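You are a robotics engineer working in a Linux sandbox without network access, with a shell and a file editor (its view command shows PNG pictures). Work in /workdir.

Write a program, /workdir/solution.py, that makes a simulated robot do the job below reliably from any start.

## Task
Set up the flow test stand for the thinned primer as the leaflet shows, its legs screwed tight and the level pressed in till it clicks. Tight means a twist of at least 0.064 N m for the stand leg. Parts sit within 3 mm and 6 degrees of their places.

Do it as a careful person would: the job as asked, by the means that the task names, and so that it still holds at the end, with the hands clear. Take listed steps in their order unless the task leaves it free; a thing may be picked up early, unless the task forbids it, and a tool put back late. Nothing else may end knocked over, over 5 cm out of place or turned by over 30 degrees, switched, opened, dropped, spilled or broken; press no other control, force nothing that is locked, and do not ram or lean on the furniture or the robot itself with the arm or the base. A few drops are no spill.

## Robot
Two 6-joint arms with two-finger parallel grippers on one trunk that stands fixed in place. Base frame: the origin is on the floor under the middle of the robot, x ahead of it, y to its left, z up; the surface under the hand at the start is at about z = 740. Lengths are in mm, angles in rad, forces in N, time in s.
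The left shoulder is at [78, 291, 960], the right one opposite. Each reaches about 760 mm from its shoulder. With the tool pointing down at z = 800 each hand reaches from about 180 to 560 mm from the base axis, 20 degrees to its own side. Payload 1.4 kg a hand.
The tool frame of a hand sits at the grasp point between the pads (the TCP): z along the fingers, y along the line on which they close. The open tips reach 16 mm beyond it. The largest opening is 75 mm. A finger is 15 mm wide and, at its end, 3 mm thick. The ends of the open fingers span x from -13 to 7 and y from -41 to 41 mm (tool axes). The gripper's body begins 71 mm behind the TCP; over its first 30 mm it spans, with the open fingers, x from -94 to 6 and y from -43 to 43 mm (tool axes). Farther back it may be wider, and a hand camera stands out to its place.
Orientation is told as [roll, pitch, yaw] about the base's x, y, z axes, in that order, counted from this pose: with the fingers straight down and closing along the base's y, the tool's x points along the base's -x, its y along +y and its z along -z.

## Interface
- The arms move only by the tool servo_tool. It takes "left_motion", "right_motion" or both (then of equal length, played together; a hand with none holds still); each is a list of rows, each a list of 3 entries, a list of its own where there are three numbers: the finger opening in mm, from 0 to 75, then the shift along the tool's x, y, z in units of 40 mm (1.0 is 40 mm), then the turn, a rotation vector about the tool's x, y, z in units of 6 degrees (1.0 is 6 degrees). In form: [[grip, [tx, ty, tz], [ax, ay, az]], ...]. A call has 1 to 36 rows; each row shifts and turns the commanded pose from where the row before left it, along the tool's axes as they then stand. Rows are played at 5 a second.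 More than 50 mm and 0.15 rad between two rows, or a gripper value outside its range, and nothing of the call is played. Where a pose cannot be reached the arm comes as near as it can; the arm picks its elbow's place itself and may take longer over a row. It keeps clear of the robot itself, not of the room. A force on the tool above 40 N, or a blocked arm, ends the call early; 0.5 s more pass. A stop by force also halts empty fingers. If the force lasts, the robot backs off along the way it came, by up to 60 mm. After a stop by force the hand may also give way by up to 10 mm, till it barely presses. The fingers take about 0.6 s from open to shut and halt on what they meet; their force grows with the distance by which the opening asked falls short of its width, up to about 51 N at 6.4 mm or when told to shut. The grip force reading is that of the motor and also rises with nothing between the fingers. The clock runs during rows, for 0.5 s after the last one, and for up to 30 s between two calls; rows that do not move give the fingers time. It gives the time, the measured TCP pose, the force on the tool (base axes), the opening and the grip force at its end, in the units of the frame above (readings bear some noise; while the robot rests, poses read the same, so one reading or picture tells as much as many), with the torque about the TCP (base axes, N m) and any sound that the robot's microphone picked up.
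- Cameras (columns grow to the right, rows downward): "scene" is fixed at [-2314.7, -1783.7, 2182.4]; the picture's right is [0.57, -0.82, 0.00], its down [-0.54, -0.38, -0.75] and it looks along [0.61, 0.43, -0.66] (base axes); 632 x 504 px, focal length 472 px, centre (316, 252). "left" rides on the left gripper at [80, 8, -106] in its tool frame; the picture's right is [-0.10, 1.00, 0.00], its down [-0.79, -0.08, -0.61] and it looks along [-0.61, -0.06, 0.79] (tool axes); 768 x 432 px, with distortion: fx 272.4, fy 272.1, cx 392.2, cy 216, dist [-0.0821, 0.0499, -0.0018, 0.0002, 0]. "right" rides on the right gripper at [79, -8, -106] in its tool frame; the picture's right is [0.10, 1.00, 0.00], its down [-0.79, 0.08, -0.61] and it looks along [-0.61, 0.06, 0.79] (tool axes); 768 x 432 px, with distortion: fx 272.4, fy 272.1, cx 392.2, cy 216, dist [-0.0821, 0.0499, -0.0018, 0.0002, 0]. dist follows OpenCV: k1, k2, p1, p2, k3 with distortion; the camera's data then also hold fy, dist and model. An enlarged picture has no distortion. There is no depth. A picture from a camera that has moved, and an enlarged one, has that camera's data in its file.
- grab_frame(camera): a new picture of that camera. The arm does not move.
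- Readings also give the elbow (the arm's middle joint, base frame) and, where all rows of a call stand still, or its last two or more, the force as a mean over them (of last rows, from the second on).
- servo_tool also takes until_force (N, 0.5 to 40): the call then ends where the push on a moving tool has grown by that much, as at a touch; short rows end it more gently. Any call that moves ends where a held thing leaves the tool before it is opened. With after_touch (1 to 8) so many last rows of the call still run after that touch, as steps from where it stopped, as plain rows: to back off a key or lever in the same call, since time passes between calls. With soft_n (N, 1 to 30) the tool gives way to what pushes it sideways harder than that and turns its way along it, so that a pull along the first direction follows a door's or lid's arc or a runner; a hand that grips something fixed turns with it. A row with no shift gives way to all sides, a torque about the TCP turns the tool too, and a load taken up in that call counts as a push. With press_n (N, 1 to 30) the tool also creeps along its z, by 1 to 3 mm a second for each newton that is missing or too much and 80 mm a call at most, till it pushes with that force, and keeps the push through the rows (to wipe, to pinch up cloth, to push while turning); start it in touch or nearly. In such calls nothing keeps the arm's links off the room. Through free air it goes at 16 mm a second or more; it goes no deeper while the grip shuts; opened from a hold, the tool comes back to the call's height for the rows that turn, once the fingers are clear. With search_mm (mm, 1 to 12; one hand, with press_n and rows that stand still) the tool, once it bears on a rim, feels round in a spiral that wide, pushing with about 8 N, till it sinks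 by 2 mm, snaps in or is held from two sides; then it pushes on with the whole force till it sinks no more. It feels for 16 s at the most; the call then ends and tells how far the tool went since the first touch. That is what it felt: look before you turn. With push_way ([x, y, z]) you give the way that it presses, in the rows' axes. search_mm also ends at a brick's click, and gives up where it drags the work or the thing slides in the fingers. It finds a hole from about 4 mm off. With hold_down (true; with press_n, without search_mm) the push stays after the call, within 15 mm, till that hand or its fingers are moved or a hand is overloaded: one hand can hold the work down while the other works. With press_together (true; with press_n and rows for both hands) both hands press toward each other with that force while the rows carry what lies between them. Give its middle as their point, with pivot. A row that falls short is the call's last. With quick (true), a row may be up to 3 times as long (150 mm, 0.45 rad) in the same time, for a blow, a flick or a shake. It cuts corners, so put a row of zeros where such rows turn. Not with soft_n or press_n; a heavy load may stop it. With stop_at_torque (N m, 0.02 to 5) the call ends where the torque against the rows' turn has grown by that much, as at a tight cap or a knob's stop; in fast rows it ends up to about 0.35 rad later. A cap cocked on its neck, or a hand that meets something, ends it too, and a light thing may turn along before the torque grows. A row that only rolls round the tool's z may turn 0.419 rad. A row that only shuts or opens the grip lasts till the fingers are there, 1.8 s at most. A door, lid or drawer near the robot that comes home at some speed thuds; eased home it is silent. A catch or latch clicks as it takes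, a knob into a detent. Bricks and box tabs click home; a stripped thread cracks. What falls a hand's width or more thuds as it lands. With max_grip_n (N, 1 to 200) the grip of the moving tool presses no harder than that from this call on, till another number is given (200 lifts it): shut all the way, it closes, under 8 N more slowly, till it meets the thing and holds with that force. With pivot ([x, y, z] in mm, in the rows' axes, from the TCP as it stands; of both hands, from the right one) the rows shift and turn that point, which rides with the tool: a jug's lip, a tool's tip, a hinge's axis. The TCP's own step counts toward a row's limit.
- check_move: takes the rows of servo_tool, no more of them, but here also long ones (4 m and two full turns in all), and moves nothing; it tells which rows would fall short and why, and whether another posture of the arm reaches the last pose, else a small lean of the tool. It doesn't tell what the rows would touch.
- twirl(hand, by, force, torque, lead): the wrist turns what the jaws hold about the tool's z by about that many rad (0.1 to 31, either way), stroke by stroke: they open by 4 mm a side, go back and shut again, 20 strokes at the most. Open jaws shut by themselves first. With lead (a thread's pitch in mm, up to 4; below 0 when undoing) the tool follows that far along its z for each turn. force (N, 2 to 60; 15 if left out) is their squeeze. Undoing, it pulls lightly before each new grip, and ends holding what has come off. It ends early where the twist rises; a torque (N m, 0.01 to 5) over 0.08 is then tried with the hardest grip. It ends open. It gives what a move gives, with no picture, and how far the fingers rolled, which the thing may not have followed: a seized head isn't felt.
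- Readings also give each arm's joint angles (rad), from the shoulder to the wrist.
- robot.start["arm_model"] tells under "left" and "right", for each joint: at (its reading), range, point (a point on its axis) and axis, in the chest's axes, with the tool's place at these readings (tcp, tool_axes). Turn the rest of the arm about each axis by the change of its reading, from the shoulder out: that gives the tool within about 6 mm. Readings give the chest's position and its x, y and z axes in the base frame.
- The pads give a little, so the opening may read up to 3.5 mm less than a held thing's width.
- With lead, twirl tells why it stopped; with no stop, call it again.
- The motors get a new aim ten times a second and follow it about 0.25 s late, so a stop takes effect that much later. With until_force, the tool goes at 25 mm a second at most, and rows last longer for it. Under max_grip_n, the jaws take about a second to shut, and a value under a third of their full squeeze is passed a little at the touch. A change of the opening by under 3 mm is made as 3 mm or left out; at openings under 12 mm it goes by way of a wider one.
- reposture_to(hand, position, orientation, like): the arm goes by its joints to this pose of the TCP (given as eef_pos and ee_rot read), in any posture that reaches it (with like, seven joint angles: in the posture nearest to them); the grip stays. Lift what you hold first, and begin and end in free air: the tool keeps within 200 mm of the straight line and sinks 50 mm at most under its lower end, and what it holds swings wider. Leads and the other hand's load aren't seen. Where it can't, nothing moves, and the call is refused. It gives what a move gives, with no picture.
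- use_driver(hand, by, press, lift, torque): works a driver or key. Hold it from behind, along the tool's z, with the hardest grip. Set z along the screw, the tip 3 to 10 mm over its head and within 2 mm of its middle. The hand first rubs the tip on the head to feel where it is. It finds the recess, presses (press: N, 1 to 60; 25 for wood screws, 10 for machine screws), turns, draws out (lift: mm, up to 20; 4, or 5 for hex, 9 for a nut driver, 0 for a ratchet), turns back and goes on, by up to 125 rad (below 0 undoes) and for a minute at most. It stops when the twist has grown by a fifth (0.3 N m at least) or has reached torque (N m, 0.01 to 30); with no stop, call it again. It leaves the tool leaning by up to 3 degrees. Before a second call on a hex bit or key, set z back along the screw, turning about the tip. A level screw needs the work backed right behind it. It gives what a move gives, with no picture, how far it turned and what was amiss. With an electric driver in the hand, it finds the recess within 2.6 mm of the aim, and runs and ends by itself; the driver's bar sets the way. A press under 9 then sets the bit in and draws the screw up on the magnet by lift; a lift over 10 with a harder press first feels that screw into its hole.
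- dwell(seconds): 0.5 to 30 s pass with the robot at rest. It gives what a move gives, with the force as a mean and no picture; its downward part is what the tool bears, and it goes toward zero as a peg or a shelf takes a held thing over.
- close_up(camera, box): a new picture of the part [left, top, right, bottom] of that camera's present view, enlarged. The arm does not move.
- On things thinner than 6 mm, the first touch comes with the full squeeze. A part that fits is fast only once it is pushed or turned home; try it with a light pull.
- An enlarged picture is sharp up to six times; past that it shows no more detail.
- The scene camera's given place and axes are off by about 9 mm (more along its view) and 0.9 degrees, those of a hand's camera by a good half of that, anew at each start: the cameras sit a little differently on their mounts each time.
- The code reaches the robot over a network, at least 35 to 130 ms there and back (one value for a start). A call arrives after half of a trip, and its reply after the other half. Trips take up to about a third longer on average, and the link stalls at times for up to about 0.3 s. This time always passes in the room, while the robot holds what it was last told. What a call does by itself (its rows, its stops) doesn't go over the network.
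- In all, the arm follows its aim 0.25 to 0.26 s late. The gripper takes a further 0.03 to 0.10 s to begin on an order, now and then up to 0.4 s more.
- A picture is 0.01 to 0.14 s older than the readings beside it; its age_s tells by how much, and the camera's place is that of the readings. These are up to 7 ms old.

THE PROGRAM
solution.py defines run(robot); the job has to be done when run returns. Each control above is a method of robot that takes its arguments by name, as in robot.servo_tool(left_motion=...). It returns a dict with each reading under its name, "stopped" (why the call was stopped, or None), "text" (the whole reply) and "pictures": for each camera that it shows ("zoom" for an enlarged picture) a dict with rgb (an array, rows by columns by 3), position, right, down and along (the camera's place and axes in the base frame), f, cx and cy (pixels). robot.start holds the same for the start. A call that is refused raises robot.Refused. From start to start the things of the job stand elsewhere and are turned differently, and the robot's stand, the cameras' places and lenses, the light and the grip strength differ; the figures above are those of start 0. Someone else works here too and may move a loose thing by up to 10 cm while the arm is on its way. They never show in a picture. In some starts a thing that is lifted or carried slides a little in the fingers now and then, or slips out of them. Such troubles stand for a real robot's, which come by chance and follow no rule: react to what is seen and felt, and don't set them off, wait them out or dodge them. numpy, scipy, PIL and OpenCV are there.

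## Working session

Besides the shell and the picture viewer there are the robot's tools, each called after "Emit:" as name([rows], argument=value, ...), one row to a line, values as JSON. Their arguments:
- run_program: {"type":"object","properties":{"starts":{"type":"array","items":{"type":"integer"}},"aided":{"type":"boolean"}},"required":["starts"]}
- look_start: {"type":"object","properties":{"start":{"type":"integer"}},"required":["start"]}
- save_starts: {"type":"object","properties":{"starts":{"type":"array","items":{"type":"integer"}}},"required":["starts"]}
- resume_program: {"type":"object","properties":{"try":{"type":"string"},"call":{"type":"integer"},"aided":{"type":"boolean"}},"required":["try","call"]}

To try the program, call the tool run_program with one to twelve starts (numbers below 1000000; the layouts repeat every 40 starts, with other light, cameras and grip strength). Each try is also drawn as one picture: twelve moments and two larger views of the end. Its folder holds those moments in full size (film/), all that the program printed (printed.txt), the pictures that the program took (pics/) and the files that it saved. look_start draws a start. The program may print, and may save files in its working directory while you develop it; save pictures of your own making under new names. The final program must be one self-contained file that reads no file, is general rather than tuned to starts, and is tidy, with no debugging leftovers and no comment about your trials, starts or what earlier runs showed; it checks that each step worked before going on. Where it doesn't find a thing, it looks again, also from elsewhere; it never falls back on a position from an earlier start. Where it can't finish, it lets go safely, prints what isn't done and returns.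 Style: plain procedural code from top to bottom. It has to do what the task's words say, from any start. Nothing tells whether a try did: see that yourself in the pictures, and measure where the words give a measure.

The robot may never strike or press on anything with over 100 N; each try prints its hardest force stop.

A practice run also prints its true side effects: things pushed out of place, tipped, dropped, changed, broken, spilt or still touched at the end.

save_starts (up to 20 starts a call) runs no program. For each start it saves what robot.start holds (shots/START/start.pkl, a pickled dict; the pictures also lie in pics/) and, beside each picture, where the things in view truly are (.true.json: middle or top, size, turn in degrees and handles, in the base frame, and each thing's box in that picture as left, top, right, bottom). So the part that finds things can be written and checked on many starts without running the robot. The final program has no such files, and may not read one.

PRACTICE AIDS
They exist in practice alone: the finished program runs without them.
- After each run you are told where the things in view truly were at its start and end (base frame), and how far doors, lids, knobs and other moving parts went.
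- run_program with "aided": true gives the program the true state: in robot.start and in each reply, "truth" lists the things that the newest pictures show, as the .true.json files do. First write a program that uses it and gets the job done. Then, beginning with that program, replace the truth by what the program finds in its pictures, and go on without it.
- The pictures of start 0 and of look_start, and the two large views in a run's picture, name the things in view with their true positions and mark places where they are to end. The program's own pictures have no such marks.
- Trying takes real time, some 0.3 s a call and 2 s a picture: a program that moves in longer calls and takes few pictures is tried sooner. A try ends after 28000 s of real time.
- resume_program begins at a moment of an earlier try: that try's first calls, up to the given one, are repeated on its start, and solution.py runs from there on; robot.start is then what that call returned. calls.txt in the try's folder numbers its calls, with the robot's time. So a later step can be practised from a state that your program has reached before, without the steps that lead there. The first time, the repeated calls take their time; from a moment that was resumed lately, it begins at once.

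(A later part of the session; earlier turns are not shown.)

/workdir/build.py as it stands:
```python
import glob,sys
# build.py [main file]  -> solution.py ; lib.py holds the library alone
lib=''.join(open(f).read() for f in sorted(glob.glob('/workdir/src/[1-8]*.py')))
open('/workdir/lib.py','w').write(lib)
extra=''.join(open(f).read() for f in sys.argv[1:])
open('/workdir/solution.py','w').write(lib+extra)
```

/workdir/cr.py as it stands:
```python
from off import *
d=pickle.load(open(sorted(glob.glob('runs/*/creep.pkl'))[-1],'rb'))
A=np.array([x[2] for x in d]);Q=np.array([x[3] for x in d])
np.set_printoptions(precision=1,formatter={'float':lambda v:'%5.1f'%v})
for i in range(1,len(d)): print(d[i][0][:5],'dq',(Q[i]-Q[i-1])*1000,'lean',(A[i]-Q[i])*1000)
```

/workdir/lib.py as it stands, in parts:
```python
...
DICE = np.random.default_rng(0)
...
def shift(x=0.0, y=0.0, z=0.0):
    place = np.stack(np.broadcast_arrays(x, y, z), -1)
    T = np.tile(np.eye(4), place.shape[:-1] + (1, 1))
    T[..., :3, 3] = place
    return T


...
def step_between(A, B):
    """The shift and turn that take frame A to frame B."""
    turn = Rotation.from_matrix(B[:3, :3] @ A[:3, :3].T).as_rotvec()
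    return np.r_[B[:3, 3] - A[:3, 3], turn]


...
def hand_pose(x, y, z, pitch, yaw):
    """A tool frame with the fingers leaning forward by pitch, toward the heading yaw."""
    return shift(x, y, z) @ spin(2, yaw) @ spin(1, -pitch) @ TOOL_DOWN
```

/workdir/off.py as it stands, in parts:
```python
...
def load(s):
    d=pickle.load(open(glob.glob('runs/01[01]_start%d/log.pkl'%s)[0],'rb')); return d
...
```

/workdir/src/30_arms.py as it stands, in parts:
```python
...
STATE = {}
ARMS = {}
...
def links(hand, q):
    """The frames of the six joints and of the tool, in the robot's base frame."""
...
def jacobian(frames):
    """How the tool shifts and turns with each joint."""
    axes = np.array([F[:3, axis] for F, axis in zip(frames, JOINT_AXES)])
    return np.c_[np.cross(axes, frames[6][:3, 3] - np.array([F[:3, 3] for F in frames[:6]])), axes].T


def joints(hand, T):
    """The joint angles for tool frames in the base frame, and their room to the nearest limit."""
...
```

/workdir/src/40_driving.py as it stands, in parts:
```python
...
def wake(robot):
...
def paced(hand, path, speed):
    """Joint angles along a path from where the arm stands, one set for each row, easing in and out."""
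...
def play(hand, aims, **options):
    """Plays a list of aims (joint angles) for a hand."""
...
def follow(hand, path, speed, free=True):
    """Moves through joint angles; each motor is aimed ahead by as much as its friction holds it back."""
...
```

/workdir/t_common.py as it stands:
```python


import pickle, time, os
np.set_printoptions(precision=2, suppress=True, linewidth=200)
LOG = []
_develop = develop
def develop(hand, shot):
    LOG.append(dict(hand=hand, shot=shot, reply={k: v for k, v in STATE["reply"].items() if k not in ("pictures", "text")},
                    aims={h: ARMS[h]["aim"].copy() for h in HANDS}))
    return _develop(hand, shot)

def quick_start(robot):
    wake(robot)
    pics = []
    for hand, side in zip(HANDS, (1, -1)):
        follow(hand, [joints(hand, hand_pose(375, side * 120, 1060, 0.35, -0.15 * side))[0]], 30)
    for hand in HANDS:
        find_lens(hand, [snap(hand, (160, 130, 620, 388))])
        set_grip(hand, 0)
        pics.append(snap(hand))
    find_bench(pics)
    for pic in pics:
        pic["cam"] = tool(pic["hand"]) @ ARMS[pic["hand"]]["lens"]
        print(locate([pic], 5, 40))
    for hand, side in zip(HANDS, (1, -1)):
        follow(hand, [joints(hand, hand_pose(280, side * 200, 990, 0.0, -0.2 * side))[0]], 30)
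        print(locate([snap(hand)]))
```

```bash
cd /workdir; python3 cr.py | awk 'NR<16 || (NR>28 && NR<52) || NR>86'
```

```text
rest dq [ -0.1   0.0  -0.1  -0.1  -0.0  -0.0] lean [ -4.3  14.9 -10.2 -12.4   3.5   5.8]
rest dq [  0.0   0.0   0.0   0.0   0.0   0.0] lean [ -4.3  14.9 -10.2 -12.4   3.5   5.8]
rest dq [ -0.1  -0.0  -0.2  -0.2  -0.0  -0.0] lean [ -4.3  15.0 -10.0 -12.2   3.5   5.8]
step dq [ -0.2   1.9  -0.4  -0.4  -0.1   2.0] lean [ -3.1  15.1  -7.6 -10.3   5.1   4.8]
step dq [ -0.9   6.9   0.2  -8.8   1.7   1.9] lean [ -1.2  10.2  -5.8  -0.1   4.9   3.9]
step dq [  0.4   1.9  -0.3  -0.2   0.1   2.0] lean [ -0.5  10.2  -3.5   1.7   6.3   2.9]
step dq [  1.1   7.1  -2.5   5.5   0.4   0.1] lean [ -0.6   5.2   1.0  -2.3   7.4   3.8]
wait dq [ -0.3  -0.1  -0.1  -0.0  -0.1  -0.0] lean [ -0.3   5.3   1.1  -2.3   7.5   3.8]
step dq [  1.5  -0.1  -0.0   0.0   0.2   0.0] lean [ -0.8   7.4   3.1  -0.8   8.9   4.8]
step dq [ -1.4   0.1  -0.1  -0.2   7.9  -0.0] lean [  1.7   9.3   5.3   0.9   2.5   5.8]
step dq [  1.1   0.2   4.9  -0.2  -1.0   1.0] lean [  1.6  11.1   2.4   2.6   5.0   5.8]
step dq [  1.5  -0.6   8.7  -2.0  -0.2  -0.0] lean [  1.1  13.7  -4.3   6.0   6.7   6.8]
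wait dq [  0.1   2.0   0.4   1.9   0.0   0.0] lean [  1.0  11.8  -4.7   4.2   6.7   6.8]
step dq [  1.5   1.5  -0.1   0.1  -0.2   2.0] lean [  0.5  12.3  -2.6   5.5   8.3   5.9]
step dq [  0.0  11.6  -3.7  10.9   1.0   2.0] lean [  1.4   2.7   3.1  -3.9   8.8   4.9]
step dq [  0.5   2.2  -1.5   7.4  -1.8  -2.0] lean [  2.8   7.4   1.7  -4.3   8.1  -0.2]
step dq [ -2.6  -0.7   0.5  -5.2   1.8   1.9] lean [  4.4   6.2  -0.8  -0.6   4.8  -3.1]
step dq [  2.0   0.8  -0.9  -0.2  -2.0  -2.0] lean [  1.4   3.4  -1.9  -1.8   5.3  -2.1]
step dq [ -0.5  -0.1 -10.5   3.6  -0.5   0.1] lean [  1.0   1.6   6.6  -6.9   4.3  -3.3]
wait dq [ -0.5   0.2   0.2   0.1   0.8  -0.0] lean [  1.5   1.4   6.4  -7.0   3.5  -3.2]
step dq [ -1.9  -0.2   0.4  -5.4   0.0  -2.0] lean [  2.4  -0.4   3.9  -3.1   1.9  -2.2]
step dq [  1.2  -0.0  -0.7  -1.7  -1.3   1.9] lean [  0.3  -2.4   2.6  -2.9   1.7  -5.1]
step dq [ -2.4   0.3   0.2   0.0   1.2  -1.9] lean [  1.6  -4.7   0.5  -4.4  -1.0  -4.2]
step dq [  1.0  -0.6  -0.1  -3.8  -1.0  -0.0] lean [ -0.3  -6.1  -1.4  -2.1  -1.5  -5.2]
wait dq [  0.0   0.1   0.1  -0.0  -0.0  -0.0] lean [ -0.3  -6.3  -1.5  -2.1  -1.5  -5.2]
step dq [ -0.6   0.6  -4.4   2.3  -0.2  -0.1] lean [ -0.7  -8.8   0.9  -5.9  -2.7  -6.1]
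step dq [ -1.0  -0.5  -0.9  -0.7  -0.0  -2.0] lean [ -0.7 -10.3  -0.2  -6.7  -4.2  -5.1]
step dq [  0.6  -1.1   0.5  -3.0  -1.8   0.0] lean [ -2.2 -11.2  -2.6  -5.2  -3.9  -6.2]
step dq [ -1.1   1.2  -4.3   0.2  -0.4  -1.1] lean [ -2.2 -14.4  -0.4  -6.9  -5.1  -6.1]
wait dq [ -0.1   0.3  -1.3   0.5  -0.0  -2.0] lean [ -2.1 -14.7   1.0  -7.4  -5.0  -4.1]
step dq [ -0.9  -0.2  -0.3  -0.2  -1.6  -3.9] lean [ -2.2 -16.5  -0.7  -8.7  -4.9  -1.2]
step dq [ -0.9  -5.4  -0.9  -9.3  -0.3  -1.1] lean [ -2.3 -13.2  -1.8  -0.9  -6.1  -1.1]
step dq [  0.0  -0.3  -2.4   1.8   0.0   0.0] lean [ -3.4 -14.9  -1.4  -4.2  -7.6  -2.1]
step dq [ -1.5   0.6  -1.8  -0.1  -4.8   1.0] lean [ -2.8 -17.5  -1.7  -5.6  -4.3  -4.1]
wait dq [ -0.1  -0.4  -0.2  -0.0  -0.0  -0.0] lean [ -2.7 -17.1  -1.4  -5.6  -4.3  -4.1]
step dq [  0.2  -1.9 -13.9   3.6  -1.9  -3.0] lean [ -3.9 -17.2  10.5 -10.7  -3.8  -2.2]
step dq [ -2.6   0.9  -1.3  -1.8   2.1  -2.0] lean [ -2.3 -20.1   9.8 -10.4  -7.5  -1.2]
step dq [  0.6  -0.2  -0.2  -1.1  -5.1   2.0] lean [ -3.9 -22.0   7.9 -10.8  -3.8  -4.2]
step dq [  0.6   0.9  -0.6   1.0   2.2   2.1] lean [  7.2  10.7   4.6   4.0   4.7   1.9]
jump1 dq [ -5.3  -1.3 -24.9 -10.3 -14.1  -4.0] lean [ -3.4 -20.0  -2.5  -9.7  -5.2 -10.1]
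wait dq [ -0.1  -0.1  -2.9   0.1  -0.0  -0.0] lean [ -3.3 -19.9   0.4  -9.9  -5.1 -10.1]
wait dq [ -0.1  -0.2  -0.3  -0.2  -0.0  -0.0] lean [ -3.3 -19.7   0.7  -9.7  -5.1 -10.1]
jump1 dq [  5.3   3.0  16.3   9.7  12.1   2.0] lean [  7.4   9.3  16.4   4.6   6.8   3.9]
wait dq [ -0.3   0.2   2.7  -0.3  -0.1  -0.0] lean [  7.8   9.1  13.7   4.9   6.9   3.9]
wait dq [  0.1   0.0   0.2   0.2   0.0   0.0] lean [  7.7   9.0  13.5   4.7   6.9   3.9]
jump2 dq [ -7.7  -2.8  -6.6 -14.2 -11.6 -10.9] lean [ -0.6 -20.2 -11.9  -5.1  -5.5  -1.2]
wait dq [ -0.3  -0.3  -0.4  -0.3  -0.1  -0.0] lean [ -0.3 -19.9 -11.5  -4.8  -5.4  -1.2]
wait dq [ -0.1  -0.2  -0.3  -0.2  -0.0  -0.0] lean [ -0.2 -19.7 -11.3  -4.6  -5.4  -1.2]
jump2 dq [  9.6   2.3   9.6  12.4   8.2   9.1] lean [  6.2  10.0  11.2   7.0  10.4   5.8]
wait dq [  0.1  -0.2   0.8  -0.1   0.0   0.0] lean [  6.1  10.2  10.4   7.1  10.3   5.8]
wait dq [  0.7   0.2   0.2   0.0  -0.5  -0.1] lean [  5.4  10.0  10.2   7.0  10.8   5.9]
jump4 dq [ -8.7  -2.0 -24.0  -5.0  -4.9  -9.0] lean [ -1.9 -20.0   2.3 -11.9  -8.3  -1.1]
wait dq [ -0.6   0.1  -0.1  -0.2   0.5   0.1] lean [ -1.3 -20.1   2.4 -11.7  -8.8  -1.3]
wait dq [ -0.3  -0.2  -0.2  -0.1  -0.1  -0.0] lean [ -1.0 -19.9   2.6 -11.6  -8.7  -1.3]
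jump4 dq [ 12.0   1.3  23.1   3.5   5.0  14.0] lean [  3.0  10.8  11.5   8.8  10.3   0.7]
wait dq [ -0.1   0.2   0.2   0.1  -0.0  -0.0] lean [  3.1  10.6  11.3   8.8  10.3   0.8]
wait dq [  0.3   0.1   0.2   0.1   0.1   0.0] lean [  2.8  10.5  11.1   8.6  10.2   0.7]
jump8 dq [-10.9  -4.7 -14.1  -7.3  -8.3 -10.1] lean [ -2.3 -16.8  -6.8  -8.1  -5.4  -5.2]
wait dq [ -0.1  -0.2  -0.2  -0.0  -0.0  -0.0] lean [ -2.1 -16.5  -6.6  -8.1  -5.4  -5.2]
wait dq [ -0.1  -0.2  -0.3  -0.2  -0.0  -0.0] lean [ -2.1 -16.4  -6.3  -7.9  -5.4  -5.2]
jump8 dq [ 10.5   0.8  19.4   9.0  10.2   5.0] lean [  3.5  14.9   6.2   7.1   8.5   5.8]
wait dq [  0.1   0.1   0.1   0.0   0.0   0.0] lean [  3.3  14.8   6.1   7.0   8.4   5.8]
wait dq [  0.1   0.6  -0.1   0.1   0.0   0.0] lean [  3.2  14.2   6.2   6.9   8.4   5.8]
```

```bash
cd /workdir; cat > t_creep.py <<'E'

def run(robot):
    wake(robot)
    hand = "left"
    arm = ARMS[hand]
    data = []
    def go(aims, tag):
        play(hand, aims)
        r = STATE["reply"]
        data.append((tag, r["time"], arm["aim"].copy(), arm["q"].copy(), r["left_contact_force"], r["left_moment"]))
    follow(hand, [joints(hand, hand_pose(480, 50, 950, 0.5, -0.5))[0]], 30)
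    for k in range(2): go([arm["aim"]], "rest")
    for k in range(8): go([arm["aim"] + 1e-5 * DICE.normal(size=6)], "tiny")
    go(np.linspace(arm["aim"], arm["q"], 6), "centre")
    for j in range(5):
        u = np.eye(6)[j] * 0.002
        for k in range(22): go([arm["aim"] + u], "j%d" % (j + 1))
        go(np.linspace(arm["aim"], arm["q"], 6), "centre")
    pickle.dump(data, open("creep.pkl", "wb"))
E
python3 build.py t_common.py t_creep.py; cat > cr.py <<'E'
from off import *
d=pickle.load(open(sorted(glob.glob('runs/*/creep.pkl'))[-1],'rb'))
A=np.array([x[2] for x in d]);Q=np.array([x[3] for x in d])
np.set_printoptions(precision=1,formatter={'float':lambda v:'%3.0f'%v})
for i in range(1,len(d)): print(d[i][0][:5],(Q[i]-Q[i-1])*1000,(A[i]-Q[i])*1000)
E
```

```text
(no output)
```

Emit:
run_program(starts=[0])

```text
start 0: the program ran to its end; ended at 107 s after 127 calls; force stops 0; side effects: none; picture: runs/015_start0/film.png
truly, at the start (base frame, mm): catch beaker middle [367.0, 371.0, 770.0], turned -125.0 degrees; cup ring middle [490.0, 190.0, 763.0], turned -90.0 degrees; flow cup middle [520.0, -171.0, 773.0], turned 72.0 degrees; paint sieve middle [406.0, -295.0, 758.0], turned 61.0 degrees; stopwatch middle [369.0, -47.0, 749.0], turned 68.0 degrees; stand leg middle [330.0, 240.0, 808.0], turned -90.0 degrees; stand leg middle [330.0, 190.0, 808.0], turned -90.0 degrees; stand leg middle [330.0, 140.0, 808.0], turned -90.0 degrees; bubble level middle [270.0, -86.0, 750.0], turned 101.0 degrees; air cap middle [400.0, -455.0, 767.0], turned -90.0 degrees; nozzle seal middle [325.0, -460.0, 757.0], turned -90.0 degrees
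truly, at the end (base frame, mm): catch beaker middle [367.0, 371.0, 770.0], turned -125.0 degrees; cup ring middle [490.0, 190.0, 763.0], turned -90.0 degrees; flow cup middle [520.0, -171.0, 773.0], turned 72.0 degrees; paint sieve middle [406.0, -295.0, 758.0], turned 61.0 degrees; stopwatch middle [369.0, -47.0, 749.0], turned 68.0 degrees; stand leg middle [330.0, 240.0, 808.0], turned -90.0 degrees; stand leg middle [330.0, 190.0, 808.0], turned -90.0 degrees; stand leg middle [330.0, 140.0, 808.0], turned -90.0 degrees; bubble level middle [270.0, -86.0, 750.0], turned 101.0 degrees; leaflet middle [715.0, 95.0, 873.0], turned -98.0 degrees; air cap middle [400.0, -455.0, 767.0], turned -90.0 degrees; nozzle seal middle [325.0, -460.0, 757.0], turned -90.0 degrees
```

```bash
cd /workdir; python3 cr.py | sed 's/-0\b/ ./g; s/ 0\b/ ./g'
```

```text
rest [  .   .   .   .   .   .] [ -4  15 -10 -12   4   6]
tiny [  .   .   .   .   .   .] [ -4  15 -10 -12   4   6]
tiny [  .   .   .   .   .   .] [ -4  15 -10 -12   4   6]
tiny [  .   .   .   .   .   .] [ -4  15 -10 -12   4   6]
tiny [  .   .   .   .   .   .] [ -4  15 -10 -12   4   6]
tiny [  .   .   .   .   .   .] [ -4  15 -10 -12   4   6]
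tiny [  .   .   .   .   .   .] [ -4  15 -10 -12   4   6]
tiny [  .   .   .   .   .   .] [ -4  15 -10 -12   4   6]
tiny [  .   .   .   .   .   .] [ -4  15 -10 -12   4   6]
centr [  .   .   2  -6   .   .] [  .   .  -2   6   .   .]
j1 [  1   .   .   1   .   .] [  1   .  -2   4   .   .]
j1 [  3   .   .  -1   .   .] [ -1   .  -2   6   .   .]
j1 [  .   .  -1   1   .   .] [  1   .  -2   4   .   .]
j1 [  2   .   1   .   .   .] [  2   .  -3   4   .   .]
j1 [  1   1  -1   .   .   2] [  3   .  -2   4   .  -2]
j1 [  1   .   .   .   .   .] [  3   .  -2   4   .  -2]
j1 [  .  -1   .  -1   2  -3] [  6   .  -3   5  -2   1]
j1 [  3   .  -1   1  -2   .] [  4   .  -2   4   .   1]
j1 [  2   .   .   .   .   .] [  4   .  -2   4   .   1]
j1 [  2   .   .   .   .   1] [  3   .  -2   4   .   .]
j1 [  4   .   .   .   .   2] [  1   .  -2   4   .  -2]
j1 [  .   .   .   .   .   .] [  3   .  -2   4   .  -2]
j1 [  1   .   .   .   .   .] [  4   .  -2   4   .  -2]
j1 [  2   .   .   .   .  -2] [  4   .  -2   4   .   .]
j1 [  1   .   .   .   .   .] [  5   .  -2   4   .   .]
j1 [  3  -1   2  -2   .   2] [  4   .  -4   6   .  -2]
j1 [  2   .   2   1   .  -2] [  4   .  -5   5   .   .]
j1 [  3   .   .   .   .   2] [  3   1  -6   5   .  -2]
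j1 [  3   1  -1   1   2   .] [  3   .  -5   4  -2  -2]
j1 [  .  -1   1  -1  -2   .] [  4   1  -6   5   .  -2]
j1 [  2   .   .   .   .   .] [  4   1  -6   5   .  -2]
j1 [  2   .   .   .   .   .] [  4   1  -6   5   .  -2]
centr [ -1   1   .   .   .   .] [  1  -1   .   .   .   .]
j2 [  .  -1   .   .   .   .] [  1   2   .   .   .   .]
j2 [  1   .   1   .   .   .] [  .   4  -1   .   .   .]
j2 [ -1   .   2  -2   .   .] [  1   6  -3   2   .   .]
j2 [ -2  -1   2   8   .   .] [  3   9  -5  -6   .   .]
j2 [  2   1   .   .   .   .] [  .   9  -5  -5   .   .]
j2 [  .   .   .   .   .   .] [  .  11  -5  -5   .   .]
j2 [  .   .   .  -6   .   .] [  .  13  -5   1   .   .]
j2 [  .   .   3  -1   .   .] [  .  15  -8   2   .   .]
j2 [  .   .   1  -1   .   .] [  .  17  -8   4   .   .]
j2 [  .   .   .   .   .   .] [  .  19  -8   4   .   .]
j2 [  .   .   2  -2   .   .] [  .  21 -11   5   .   .]
j2 [  .   .   .   .   .   .] [  .  23 -11   5   .   .]
j2 [  .   7   .   5   .   .] [  .  17 -11   1   .   .]
j2 [  .   3   .   .   .   .] [  .  16 -11   .   .   .]
j2 [  .   1   .   .   .   .] [  .  18 -11   .   .   .]
j2 [  .   .   .   .   .   .] [  .  20 -11   .   .   .]
j2 [  .   7   .   .   .   .] [  .  14 -10   1   .   .]
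j2 [  .   .   .   .   .   .] [  .  16 -10   .   .   .]
j2 [  .   .   .  -1   .   .] [  .  18 -10   1   .   .]
j2 [  .   1   .  -2   .   .] [  .  19 -11   4   .   .]
j2 [  1   4   .   .  -2   .] [ -1  18 -11   3   2   .]
j2 [ -1  -1   1  -1   2   .] [  .  20 -12   4   .   .]
centr [  .   .   .  -2   .   .] [  .   .   .   2   .   .]
j3 [  .  -1   3  -1   .   .] [  .   1  -2   2   .   .]
j3 [  .   1   1   .   .   .] [  1   .  -1   2   .   .]
j3 [  2   .  14  -5  -2   .] [ -1   . -13   7   2   .]
j3 [ -2  -1   1   .   2   .] [  .   1 -11   7   .   .]
j3 [  .   .   5  -4   .   .] [  .   1 -14  11   .   .]
j3 [  .   .   .   .   .   .] [  .   1 -13  11   .   .]
j3 [ -2   1   .   1   .   .] [  2   . -11  10   .   .]
j3 [  1  -2   2  -1   .   .] [  1   2 -10  11   .   .]
j3 [ -1   .   2   .   .   .] [  2   2 -10  11   .   .]
j3 [  1   .   8  -1   .   .] [  .   1 -16  12   .   .]
j3 [  .   .   3  -3   .   .] [  1   1 -17  15   .   .]
j3 [ -1   .   .   4   .   .] [  1   1 -15  12   .   .]
j3 [  .   .   .   .   .   .] [  1   1 -13  12   .   .]
j3 [  .   .   .   .   .   .] [  1   1 -11  12   .   .]
j3 [  .   .   .   .   .   .] [  1   1  -9  12   .   .]
j3 [  2   .   2   .  -3   .] [ -1   1  -8  12   3   .]
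j3 [ -1   .   .   .   .   .] [  .   1  -6  12   3   .]
j3 [  1   .   3   .   .   .] [ -1   1  -8  12   3   .]
j3 [ -2   .  10  -3   2   .] [  1   1 -15  15   2   .]
j3 [  1   .   .   .   .   .] [  .   1 -13  15   2   .]
j3 [  .  -1   1   .   .   .] [  .   2 -12  16   2   .]
j3 [  .   .   .   .   .   .] [  .   2 -10  16   2   .]
centr [  .   .   .   .   .   .] [  .   .   .   .   .   .]
j4 [  .   .   .   .   .   .] [  .   .   .   2   .   .]
j4 [  .   .   .   .   .   .] [  .   .   .   4   .   .]
j4 [ -1   .   3   .   .   .] [  1   .  -3   6   .   .]
j4 [  1   .   .   5  -3   .] [  .   .  -3   3   3   .]
j4 [  1   .   .   .   .   .] [ -1   .  -3   5   3   .]
j4 [  .   .   .   .   .   .] [ -1   .  -3   7   3   .]
j4 [ -1   .   4   .   .   .] [  .   .  -7   8   3   .]
j4 [  .   1   7  -2   .   .] [  .   . -14  12   3   .]
j4 [  1   .   .   .   .   .] [ -1   . -14  14   3   .]
j4 [ -3   .   1   2   2   .] [  2   . -15  14   1   .]
j4 [  2   .  -1   3  -2   .] [  .   . -14  13   3   .]
j4 [ -1  -1   1   .   2   .] [  1   1 -15  15   1   .]
j4 [  1   1   .   .  -2   .] [  .   . -15  17   3   .]
j4 [ -1   .   1   4   2   .] [  1   . -15  15   1   .]
j4 [  .   .   .   .   .   .] [  1   . -15  18   1   .]
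j4 [  .   .   .   .   .   .] [  1   . -15  20   1   .]
j4 [  2   .   .   7  -6   .] [ -2   . -15  15   7   .]
j4 [  .   .   .   .   2   .] [ -1   . -15  17   5   .]
j4 [  .  -1   1   .   .   .] [ -2   1 -16  19   5   .]
j4 [ -1   1  -1   2   .   .] [  .   . -15  19   5   .]
j4 [  .  -1   .   .   .   .] [  .   1 -16  21   5   .]
j4 [ -1   .   1   1   .   .] [  .   1 -16  22   5   .]
centr [ -1   .  12  -8   .   .] [  1   . -12   8   .   .]
j5 [  1   .   .   .   .   .] [  .   . -12   8   2   .]
j5 [  .   .   .   .   .   .] [  .   . -12   8   4   .]
j5 [  .  -1   .   .   .   .] [ -1   1 -12   7   6   .]
j5 [  1   .   .   .   .   .] [ -2   1 -12   8   8   .]
j5 [ -2   .   .   .   2   .] [  .   1 -12   8   8   .]
j5 [  .   .   .   .   .   .] [  .   1 -13   8  10   .]
j5 [  .   .   .   .   .   .] [  .   1 -13   8  12   .]
j5 [  .   .   .   .   .   .] [  .   1 -13   8  14   .]
j5 [  .   .   .   .   .   .] [  .   1 -13   8  16   .]
j5 [  .   .   .   2   2  -2] [ -1   1 -12   6  16   2]
j5 [  .   .   .   .   1   .] [  .   1 -12   6  17   2]
j5 [  2   .   .  -2   .   2] [ -2   1 -13   8  19   .]
j5 [ -2   .   .   .   9   .] [  .   1 -13   8  12   .]
j5 [  .   1   .   .   .   .] [  .   . -13   8  14   .]
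j5 [  .   .   .   .   .   .] [ -1   . -13   8  16   .]
j5 [  1   .   .   .   .   .] [ -2   1 -12   8  18   .]
j5 [  .   .   .   .   .   .] [ -2   . -13   8  20   .]
j5 [ -2   .   .   1  10  -2] [  .   1 -13   8  12   2]
j5 [  .   .   .   .   .   .] [  .   1 -13   8  14   2]
j5 [  .   .   .   .   .   .] [ -1   1 -13   8  16   2]
j5 [  .   .   .   .   .   .] [ -1   1 -13   8  18   2]
j5 [  2   .   .   .   .   .] [ -2   1 -13   8  20   2]
centr [  1   .  14 -10  -3   .] [ -1   . -14  10   3   .]
```

```bash
cd /workdir; cat > t_creep.py <<'E'

def run(robot):
    wake(robot)
    hand = "left"
    arm = ARMS[hand]
    data = []
    def go(aims, tag):
        aims = list(aims)
        play(hand, aims[:-1] + [aims[-1] + [0, 0, 0, 0, 0, 0.03], aims[-1], aims[-1]])
        r = STATE["reply"]
        data.append((tag, r["time"], arm["aim"].copy(), arm["q"].copy(), r["left_contact_force"], r["left_moment"]))
    follow(hand, [joints(hand, hand_pose(480, 50, 950, 0.5, -0.5))[0]], 30)
    for k in range(4): go([arm["aim"]], "rest")
    go(np.linspace(arm["aim"], arm["q"], 6), "centre")
    for j in range(1, 5):
        u = np.eye(6)[j] * 0.002
        for k in range(18): go([arm["aim"] + u], "j%d" % (j + 1))
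        go(np.linspace(arm["aim"], arm["q"], 6), "centre")
    pickle.dump(data, open("creep.pkl", "wb"))
E
python3 build.py t_common.py t_creep.py
```

```text
(no output)
```

Emit:
run_program(starts=[0])

```text
start 0: the program ran to its end; ended at 103 s after 82 calls; force stops 0; side effects: none; picture: runs/016_start0/film.png
truly, at the start (base frame, mm): catch beaker middle [367.0, 371.0, 770.0], turned -125.0 degrees; cup ring middle [490.0, 190.0, 763.0], turned -90.0 degrees; flow cup middle [520.0, -171.0, 773.0], turned 72.0 degrees; paint sieve middle [406.0, -295.0, 758.0], turned 61.0 degrees; stopwatch middle [369.0, -47.0, 749.0], turned 68.0 degrees; stand leg middle [330.0, 240.0, 808.0], turned -90.0 degrees; stand leg middle [330.0, 190.0, 808.0], turned -90.0 degrees; stand leg middle [330.0, 140.0, 808.0], turned -90.0 degrees; bubble level middle [270.0, -86.0, 750.0], turned 101.0 degrees; air cap middle [400.0, -455.0, 767.0], turned -90.0 degrees; nozzle seal middle [325.0, -460.0, 757.0], turned -90.0 degrees
truly, at the end (base frame, mm): catch beaker middle [367.0, 371.0, 770.0], turned -125.0 degrees; cup ring middle [490.0, 190.0, 763.0], turned -90.0 degrees; flow cup middle [520.0, -171.0, 773.0], turned 72.0 degrees; paint sieve middle [406.0, -295.0, 758.0], turned 61.0 degrees; stopwatch middle [369.0, -47.0, 749.0], turned 68.0 degrees; stand leg middle [330.0, 240.0, 808.0], turned -90.0 degrees; stand leg middle [330.0, 190.0, 808.0], turned -90.0 degrees; stand leg middle [330.0, 140.0, 808.0], turned -90.0 degrees; bubble level middle [270.0, -86.0, 750.0], turned 101.0 degrees; leaflet middle [715.0, 95.0, 873.0], turned -98.0 degrees; air cap middle [400.0, -455.0, 767.0], turned -90.0 degrees;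 nozzle seal middle [325.0, -460.0, 757.0], turned -90.0 degrees
```

```bash
cd /workdir; python3 cr.py | sed 's/-0\b/ ./g; s/ 0\b/ ./g'
```

```text
rest [  .   1   .   1   .   5] [ -2   7  -3  -8   4  -8]
rest [ -1   .   .  -3   2  -3] [ -2   8  -3  -5   2  -5]
rest [  1   .   .  -6  -2   5] [ -2   8  -3   1   4 -10]
centr [ -1   .  -3   6   2   4] [  1   .   3  -6  -2  -4]
j2 [  1   .   .  -2  -2   3] [ -1   2   2  -4   .  -7]
j2 [  .   .   .   .   2  -2] [  .   4   2  -4  -2  -5]
j2 [  .   .   .   .   .   .] [  .   6   2  -4  -2  -5]
j2 [  .   .   .   .   .  -1] [  .   8   2  -4  -2  -4]
j2 [  .   .   7  -5   .   3] [  .  10  -5   1  -2  -7]
j2 [  .   .   .   .   .   2] [  .  12  -5   1  -2  -9]
j2 [  .   .   .   .   .  -2] [  .  13  -5   2  -2  -7]
j2 [  .   3   .   1   .   2] [  .  12  -5   1  -2  -9]
j2 [  .   1   .   .   .  -2] [  .  13  -5   1  -2  -7]
j2 [  .   2   .  -2   .  -2] [  .  13  -5   3  -2  -5]
j2 [ -1   2   .   .   .  -1] [  .  13  -5   3  -2  -4]
j2 [  .   4   .   4   .   1] [  .  11  -5  -1  -2  -5]
j2 [  .   .   .   .   .  -1] [  .  12  -5  -1  -2  -4]
j2 [  1   .   .   .  -2   1] [ -1  14  -5   .   .  -5]
j2 [ -1   2   .   .   2  -1] [  .  14  -5   .  -2  -4]
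j2 [  .   1   .  -1   .   3] [  .  15  -5   1  -2  -7]
j2 [  .  -1   4  -5   .   .] [  .  18  -9   5  -2  -7]
j2 [  .   1   .   .  -2   .] [  .  19  -9   5   .  -7]
centr [  1   .   2  -3   .   5] [ -1   .  -2   3   .  -5]
j3 [ -1   .  14  -7   .  -1] [  .   . -14  10   .  -4]
j3 [ -2  -1  -1   5   2  -2] [  2   1 -11   5  -2  -2]
j3 [  2  -1   1   .  -2   2] [  .   1 -10   5   .  -4]
j3 [  .   1   .   .   .  -4] [  .   1  -8   5   .   .]
j3 [  1  -1   9  -5   .   5] [ -1   2 -16  10   .  -5]
j3 [ -1   .   .   .   .   4] [  .   2 -14  10   .  -9]
j3 [  2   .   4  -2  -2  -7] [ -2   2 -16  12   2  -2]
j3 [ -1   .   .   1   2   2] [  .   2 -14  10   .  -4]
j3 [ -1   .   1  -1   .   3] [  1   2 -12  12   .  -7]
j3 [  3   .   1   5  -2   .] [ -2   2 -11   7   2  -7]
j3 [ -2   .   .   .   2  -3] [  .   1  -9   7   .  -4]
j3 [  .   .   2  -2   .   5] [  .   2  -9   9   .  -9]
j3 [  .   .   1  -1  -2  -5] [  .   2  -8  11   2  -4]
j3 [  .   .   .   2   .   .] [  .   2  -7   9   2  -4]
j3 [  .   .   2   .   .  -2] [  .   2  -7   9   2  -2]
j3 [  1   .   1   .   .   3] [ -1   2  -6   9   2  -5]
j3 [ -3   .   2   2   3  -3] [  2   2  -6   7   .  -2]
j3 [  .  -1  10  -5   .   3] [  2   3 -14  12   .  -5]
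centr [  2   1   9  -8  -2   7] [ -2  -1  -9   8   2  -7]
j4 [  .  -1   4  -1   .  -1] [ -2   . -13  11   2  -6]
j4 [ -1   .   5  -3   2   3] [ -1   . -18  16   .  -9]
j4 [  1   .   .   5  -2   .] [ -2   . -18  13   2  -9]
j4 [ -1   .  -1   3   2  -3] [ -1   . -17  12   .  -6]
j4 [  .  -1   1   2   .   1] [ -1   1 -18  12   .  -7]
j4 [ -1   .   .   .  -2  -3] [  .   1 -18  14   2  -4]
j4 [ -1   .  -1   3   2  -2] [  1   . -16  13   .  -2]
j4 [  .   .   .   2   .   .] [  1   . -16  14   .  -2]
j4 [  .  -1   1  -2   .   7] [  .   1 -18  18   .  -9]
j4 [  .   .   .   2   .  -3] [  .   1 -17  18   .  -6]
j4 [  2   1   1   1  -2   1] [ -2   . -18  19   2  -7]
j4 [ -1  -2   6  -3   2   .] [  .   2 -24  23   .  -7]
j4 [  .   .   .   7   .  -5] [  .   2 -23  19   .  -2]
j4 [  .   1   .   .   .   2] [  .   1 -23  20   .  -4]
j4 [ -1  -1   .   3   .  -2] [  .   2 -23  20   .  -2]
j4 [  .  -1   1   2   .   4] [  .   3 -25  20   .  -6]
j4 [  1   1  -1   5  -2   .] [ -1   2 -24  17   2  -6]
j4 [ -1  -2   1  -1   2  -2] [  .   4 -25  19   .  -4]
centr [  1   .  15  -9  -2   5] [ -1   . -15   9   2  -5]
j5 [  .   .   1  -2   2   3] [  .   1 -16  11   2  -8]
j5 [  .   .   .  -1   .  -6] [  .   . -16  13   4  -2]
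j5 [ -1  -2   7  -7   2   1] [  1   2 -23  20   4  -3]
j5 [  1   .   1   .   1   .] [ -1   2 -24  20   5  -3]
j5 [ -1   .   .   .   2  -1] [  .   2 -24  20   5  -2]
j5 [  .   .   .   .   2   1] [  .   2 -24  20   5  -3]
j5 [  1   .   .   .   .   2] [ -2   3 -24  20   7  -5]
j5 [  1   .   .   2   3   3] [ -3   2 -24  18   6  -8]
j5 [ -1   .   .  -2   2  -5] [ -2   3 -24  20   6  -3]
j5 [  .   .   .   .   .   2] [ -2   3 -24  20   8  -5]
j5 [ -1  -1   .   .   4   3] [ -1   4 -24  20   6  -8]
j5 [ -1   .   .   .   3  -3] [ -1   3 -25  20   5  -5]
j5 [  2   .   .   .   .   2] [ -3   3 -24  20   7  -7]
j5 [  .   .   .   .   2   3] [ -2   3 -24  20   7 -10]
j5 [ -1   .   .   .   2  -8] [ -1   3 -24  20   7  -2]
j5 [  1   .   .   2   1   8] [ -3   4 -24  18   8 -10]
j5 [  .   .   1  -1   2   2] [ -2   4 -25  19   8 -12]
j5 [  .   1   1   1   2  -4] [ -2   3 -26  18   8  -8]
centr [  2  -1  17  -9  -2   7] [ -2   1 -17   9   2  -7]
```

```bash
cd /workdir; cat > t_creep.py <<'E'

def run(robot):
    wake(robot)
    hand = "left"
    arm = ARMS[hand]
    q0 = joints(hand, hand_pose(480, 50, 950, 0.5, -0.5))[0]
    play(hand, paced(hand, [q0], 30))
    print(STATE["reply"]["text"], q0)
    def centre(tag):
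        out = []
        for s in (1, -1):
            play(hand, list(np.linspace(arm["aim"], q0 + s * 0.05, 4)) + list(np.linspace(q0 + s * 0.05, q0, 12)) + [q0])
            out.append((arm["aim"] - arm["q"]) * 1000)
        print(tag, np.mean(out, 0).round(0), (out[1] - out[0]).round(0) / 2)
    centre("first"); centre("again")
    e = np.eye(6)
    for j, size in ((3, 0.002), (3, 0.0005), (2, 0.002), (1, 0.002)):
        for k in range(3):
            play(hand, [q0 + e[j] * size * i for i in range(1, 34)] + [q0])
        centre("rows j%d %g" % (j + 1, size))
    for j in (3, 2):
        for i in range(1, 21): play(hand, [q0 + e[j] * 0.002 * i])
        print("lean", (arm["aim"] - arm["q"]) * 1000)
        centre("calls j%d" % (j + 1))
    for i in range(10):
        play(hand, [arm["aim"] + e[5] * 0.03, arm["aim"], arm["aim"]])
    centre("wiggles")
E
python3 build.py t_common.py t_creep.py
```

```text
(no output)
```

Emit:
run_program(starts=[0])

```text
start 0: the program ran to its end; ended at 205 s after 81 calls; force stops 0; side effects: none; picture: runs/017_start0/film.png
truly, at the start (base frame, mm): catch beaker middle [367.0, 371.0, 770.0], turned -125.0 degrees; cup ring middle [490.0, 190.0, 763.0], turned -90.0 degrees; flow cup middle [520.0, -171.0, 773.0], turned 72.0 degrees; paint sieve middle [406.0, -295.0, 758.0], turned 61.0 degrees; stopwatch middle [369.0, -47.0, 749.0], turned 68.0 degrees; stand leg middle [330.0, 240.0, 808.0], turned -90.0 degrees; stand leg middle [330.0, 190.0, 808.0], turned -90.0 degrees; stand leg middle [330.0, 140.0, 808.0], turned -90.0 degrees; bubble level middle [270.0, -86.0, 750.0], turned 101.0 degrees; air cap middle [400.0, -455.0, 767.0], turned -90.0 degrees; nozzle seal middle [325.0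, -460.0, 757.0], turned -90.0 degrees
truly, at the end (base frame, mm): catch beaker middle [367.0, 371.0, 770.0], turned -125.0 degrees; cup ring middle [490.0, 190.0, 763.0], turned -90.0 degrees; flow cup middle [520.0, -171.0, 773.0], turned 72.0 degrees; paint sieve middle [406.0, -295.0, 758.0], turned 61.0 degrees; stopwatch middle [369.0, -47.0, 749.0], turned 68.0 degrees; stand leg middle [330.0, 240.0, 808.0], turned -90.0 degrees; stand leg middle [330.0, 190.0, 808.0], turned -90.0 degrees; stand leg middle [330.0, 140.0, 808.0], turned -90.0 degrees; bubble level middle [270.0, -86.0, 750.0], turned 101.0 degrees; leaflet middle [715.0, 95.0, 873.0], turned -98.0 degrees; air cap middle [400.0, -455.0, 767.0], turned -90.0 degrees; nozzle seal middle [325.0, -460.0, 757.0], turned -90.0 degrees
time: 2.8
left_eef_pos: [476.5, 53.2, 952.3]
left_ee_rot: [-0.007, -0.494, -0.489]
left_contact_force: [1.3, 0.0, 1.1]
left_moment: [-0.01, 0.04, 0.04]
left_finger_gap: 75.0
left_grip_force: 0.2
left_joint angles: [0.538, 0.545, 0.0, 1.271, 0.833, 1.588, 0.044]
left_elbow: [194.9, 220.2, 1186.2]
right_eef_pos: [318.1, -98.2, 962.7]
right_ee_rot: [0.011, -0.002, 0.005]
right_contact_force: [0.1, 0.4, 0.0]
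right_moment: [-0.03, 0.0, 0.01]
right_finger_gap: 75.0
right_grip_force: 0.0
right_joint angles: [0.586, 0.346, 0.0, 1.485, 1.304, 1.564, 0.581]
right_elbow: [151.0, -238.9, 1208.2]
left joints allow a turn about the tool's z of: [2.094, -2.094]
chest position: [-0.0, 0.0, 960.0]
chest axes: [[1.0, 0.0, 0.0], [0.0, 1.0, 0.0], [0.0, 0.0, 1.0]] [-0.54  0.56  1.26  0.82  0.02 -0.04]
first [ 2.  1. -1.  1.  2.  1.] [ 5.5 12.  10.   8.   3.5  6. ]
again [ 0. -7.  7. -3.  4. -1.] [ 4.5 10.5  8.   2.5  6.5  3.5]
rows j4 0.002 [  2.  11. -23.  14.   7.   4.] [ 5.  17.  -1.  12.   7.5  4.5]
rows j4 0.0005 [ 4. -2. -3. 10.  6.  8.] [ 2.5 15.   3.   7.   8.   3.5]
rows j3 0.002 [  2. -16.   0.  26.  12.   8.] [ 3.5 15.   9.5  6.5  9.   5.5]
rows j2 0.002 [  0.   6. -33.  47.  22.  12.] [ 6.  14.5  9.5  8.5  6.   5. ]
lean [  4.53  17.72 -40.83  57.75  23.05  15.61]
calls j4 [  4.   6. -33.  46.  18.  19.] [ 4.5 13.5  0.5  9.5  6.5  5. ]
lean [  4.66  14.12 -30.51  53.85  26.1   16.63]
calls j3 [  2.   6. -33.  49.  24.  13.] [ 0.5 12.   6.5 12.   9.5  3.5]
wiggles [  2.   6. -31.  53.  26.  20.] [ 4.5 15.5  3.   7.5  7.   6. ]
```

```bash
cd /workdir; cat runs/017_start0/printed.txt
```

```text
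time: 2.8
left_eef_pos: [476.5, 53.2, 952.3]
left_ee_rot: [-0.007, -0.494, -0.489]
left_contact_force: [1.3, 0.0, 1.1]
left_moment: [-0.01, 0.04, 0.04]
left_finger_gap: 75.0
left_grip_force: 0.2
left_joint angles: [0.538, 0.545, 0.0, 1.271, 0.833, 1.588, 0.044]
left_elbow: [194.9, 220.2, 1186.2]
right_eef_pos: [318.1, -98.2, 962.7]
right_ee_rot: [0.011, -0.002, 0.005]
right_contact_force: [0.1, 0.4, 0.0]
right_moment: [-0.03, 0.0, 0.01]
right_finger_gap: 75.0
right_grip_force: 0.0
right_joint angles: [0.586, 0.346, 0.0, 1.485, 1.304, 1.564, 0.581]
right_elbow: [151.0, -238.9, 1208.2]
left joints allow a turn about the tool's z of: [2.094, -2.094]
chest position: [-0.0, 0.0, 960.0]
chest axes: [[1.0, 0.0, 0.0], [0.0, 1.0, 0.0], [0.0, 0.0, 1.0]] [-0.54  0.56  1.26  0.82  0.02 -0.04]
first [ 2.  1. -1.  1.  2.  1.] [ 5.5 12.  10.   8.   3.5  6. ]
again [ 0. -7.  7. -3.  4. -1.] [ 4.5 10.5  8.   2.5  6.5  3.5]
rows j4 0.002 [  2.  11. -23.  14.   7.   4.] [ 5.  17.  -1.  12.   7.5  4.5]
rows j4 0.0005 [ 4. -2. -3. 10.  6.  8.] [ 2.5 15.   3.   7.   8.   3.5]
rows j3 0.002 [  2. -16.   0.  26.  12.   8.] [ 3.5 15.   9.5  6.5  9.   5.5]
rows j2 0.002 [  0.   6. -33.  47.  22.  12.] [ 6.  14.5  9.5  8.5  6.   5. ]
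lean [  4.53  17.72 -40.83  57.75  23.05  15.61]
calls j4 [  4.   6. -33.  46.  18.  19.] [ 4.5 13.5  0.5  9.5  6.5  5. ]
lean [  4.66  14.12 -30.51  53.85  26.1   16.63]
calls j3 [  2.   6. -33.  49.  24.  13.] [ 0.5 12.   6.5 12.   9.5  3.5]
wiggles [  2.   6. -31.  53.  26.  20.] [ 4.5 15.5  3.   7.5  7.   6. ]
```

```bash
cd /workdir; cat > t_creep.py <<'E'

def run(robot):
    wake(robot)
    hand = "left"
    arm = ARMS[hand]
    q0 = joints(hand, hand_pose(450, 50, 950, 0.5, -0.5))[0]
    play(hand, paced(hand, [q0], 30))
    w = np.array([.04, .06, -.09, .06, .05, .05])
    def centre(tag):
        out = []
        for s in (1, -1):
            play(hand, list(np.linspace(q0, q0 + s * w, 6)[1:]) + list(np.linspace(q0 + s * w, q0, 6)[1:]) + [q0])
            out.append((arm["aim"] - arm["q"]) * 1000)
        m = np.mean(out, 0)
        print(tag, m.round(0), (out[1] - out[0]).round(0) / 2, step_between(links(hand, q0 - m / 1000)[6], links(hand, q0)[6]) * [1, 1, 1, 1e3, 1e3, 1e3])
    for k in range(6): centre("first")
    e = np.eye(6)
    for k in range(8): play(hand, [q0 + e[0] * .08, q0, q0])
    centre("B j1")
    for k in range(8): play(hand, [q0 + e[0] * .08]); play(hand, [q0])
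    centre("C j1")
    for k in range(8): play(hand, [q0 + e[0] * .01 * i for i in range(8, -1, -1)])
    centre("D j1")
    for k in range(8): play(hand, [q0 + e[0] * .01 * i for i in range(1, 9)] + [q0])
    centre("E j1")
    for k in range(8): play(hand, [q0 + e[4] * .01 * i for i in range(1, 9)] + [q0])
    centre("E j5")
    for k in range(8): play(hand, [q0 + e[3] * .01 * i for i in range(1, 9)] + [q0])
    centre("E j4")
    for k in range(8): play(hand, [q0])
    centre("still")
E
python3 build.py t_common.py t_creep.py
```

```text
(no output)
```

Emit:
run_program(starts=[0])

```text
start 0: the program ran to its end; ended at 179 s after 91 calls; force stops 0; side effects: none; picture: runs/018_start0/film.png
truly, at the start (base frame, mm): catch beaker middle [367.0, 371.0, 770.0], turned -125.0 degrees; cup ring middle [490.0, 190.0, 763.0], turned -90.0 degrees; flow cup middle [520.0, -171.0, 773.0], turned 72.0 degrees; paint sieve middle [406.0, -295.0, 758.0], turned 61.0 degrees; stopwatch middle [369.0, -47.0, 749.0], turned 68.0 degrees; stand leg middle [330.0, 240.0, 808.0], turned -90.0 degrees; stand leg middle [330.0, 190.0, 808.0], turned -90.0 degrees; stand leg middle [330.0, 140.0, 808.0], turned -90.0 degrees; bubble level middle [270.0, -86.0, 750.0], turned 101.0 degrees; air cap middle [400.0, -455.0, 767.0], turned -90.0 degrees; nozzle seal middle [325.0, -460.0, 757.0], turned -90.0 degrees
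truly, at the end (base frame, mm): catch beaker middle [367.0, 371.0, 770.0], turned -125.0 degrees; cup ring middle [490.0, 190.0, 763.0], turned -90.0 degrees; flow cup middle [520.0, -171.0, 773.0], turned 72.0 degrees; paint sieve middle [406.0, -295.0, 758.0], turned 61.0 degrees; stopwatch middle [369.0, -47.0, 749.0], turned 68.0 degrees; stand leg middle [330.0, 240.0, 808.0], turned -90.0 degrees; stand leg middle [330.0, 190.0, 808.0], turned -90.0 degrees; stand leg middle [330.0, 140.0, 808.0], turned -90.0 degrees; bubble level middle [270.0, -86.0, 750.0], turned 101.0 degrees; leaflet middle [715.0, 95.0, 873.0], turned -98.0 degrees; air cap middle [400.0, -455.0, 767.0], turned -90.0 degrees; nozzle seal middle [325.0, -460.0, 757.0], turned -90.0 degrees
first [ 2. -6.  2. -1. -1.  0.] [  1.5  15.  -16.5  13.5  12.    5. ] [ 0.33  0.81  1.97 -3.52 -3.44  1.2 ]
first [-0. -3.  1. -4.  1. -1.] [ 4.  10.5 -3.5  2.5  9.5  5.5] [ 0.71 -0.27  1.29 -2.74 -5.39  1.4 ]
first [ 0.  4. -9.  4.  0. -0.] [  4.   15.5 -14.   10.5   8.5   6. ] [ 1.28 -0.63  1.06 -1.14 -1.36  0.86]
first [ 1. -4.  2. -3.  0. -2.] [  5.5  13.  -11.5   9.    8.5   7.5] [ 0.31  0.04  1.3  -3.43 -3.69  2.38]
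first [ 2.  1. -8.  3.  1.  2.] [  3.   12.5 -12.5  10.5   9.5   4. ] [ 1.43  0.25  1.69 -0.15 -3.32  0.8 ]
first [-1.  4. -9.  3.  4. -2.] [ 2.   7.  -2.   1.  10.5  4.5] [ 1.41 -0.62  1.04  1.1  -3.27  2.94]
B j1 [ 0.  2. -7.  2.  2. -2.] [  4.5  13.  -13.    9.    7.    6.5] [ 1.37 -0.46  1.26 -1.24 -3.21  2.86]
C j1 [ 2.  4. -7. -1.  0. -0.] [  4.   14.  -16.   12.5   8.5   6. ] [ 2.02 -0.42  0.34 -2.11 -2.99  2.1 ]
D j1 [ 0.  8. -6. -7. -3.  2.] [ 5.5 10.5 -8.5  6.5  7.   8. ] [ 2.25 -1.99 -1.15 -4.51 -2.78 -2.83]
E j1 [ -2.  10.  12. -25.   2.  -2.] [  4.   16.  -19.   15.   10.5   6.5] [ 2.13 -1.93 -6.39 -0.9  -3.23  1.15]
E j5 [ -3.  17.   1. -22.   4.  -6.] [  3.5  12.5 -10.    7.5   9.    3.5] [ 3.42 -3.29 -6.   -2.07 -3.6   4.31]
E j4 [ -8.  28.  -5. -23.   5.  -8.] [  4.   13.  -11.5  11.5   8.    5.5] [ 3.64 -6.24 -9.    0.18 -0.36  1.18]
still [ -7.  30. -10. -20.   5.  -5.] [  2.5   9.5 -10.5   8.5  10.    4. ] [ 4.34 -6.13 -8.52  1.15 -0.93 -0.22]
```

```bash
cd /workdir; cat > t_creep.py <<'E'

F = np.array([4, 13, 11, 8, 7, 5]) * 0.001
def run(robot):
    wake(robot)
    hand = "left"
    arm = ARMS[hand]
    here = lambda: links(hand, arm["q"])[6][:3, 3]
    for mode in ("S1", "S14", "S14w", "S45w", "S145w"):
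      res = []
      for k in range(8):
        x, y, pitch = DICE.uniform(430, 580), DICE.uniform(0, 100), DICE.uniform(0.55, 0.8)
        T = hand_pose(x, y, 860, pitch, -0.5)
        q0 = joints(hand, T)[0]
        q1 = joints(hand, shift(0, 0, 30) @ T)[0]
        play(hand, list(paced(hand, [q1], 30)))
        way = np.sign(q0 - arm["q"])
        play(hand, list(paced(hand, [q0], 10) + way * F) + [q0 + way * F])
        arm["aim"] += 0.4 * (arm["q"] + way * F - arm["aim"])
        goal = here() + np.r_[DICE.normal(size=2) * 1.5, 0]
        errs = []
        for i in range(7):
            e = goal - here()
            errs.append(norm(e[:2]))
            if errs[-1] < 0.4: break
            J = jacobian(links(hand, arm["q"]))
            if mode == "S1":
                dq = np.linalg.solve(J, np.r_[e * [1, 1, abs(e[2]) > 1.5], 0, 0, 0])
                play(hand, [arm["aim"] + dq] * 2)
                continue
            use = [int(c) - 1 for c in mode[1:] if c != "w"]
            dq = np.zeros(6); dq[use] = np.linalg.lstsq(J[:2, use], e[:2], rcond=None)[0]
            lean = arm["aim"] - arm["q"]
            s = np.sign(dq) * (np.abs(dq * norm(J[:2], axis=0)) > 0.2)
            lean = np.where(s != 0, s * np.maximum(s * lean, 0.5 * F), lean)
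            aim = arm["q"] + lean + 0.8 * dq
            mid = (aim + arm["aim"]) / 2
            play(hand, [mid, aim + (mode[-1] == "w") * np.eye(6)[5] * 0.02, aim - (mode[-1] == "w") * np.eye(6)[5] * 0.012, aim, aim])
        print(mode, np.array(errs), "dz %.1f" % e[2])
E
python3 build.py t_common.py t_creep.py
```

```text
(no output)
```

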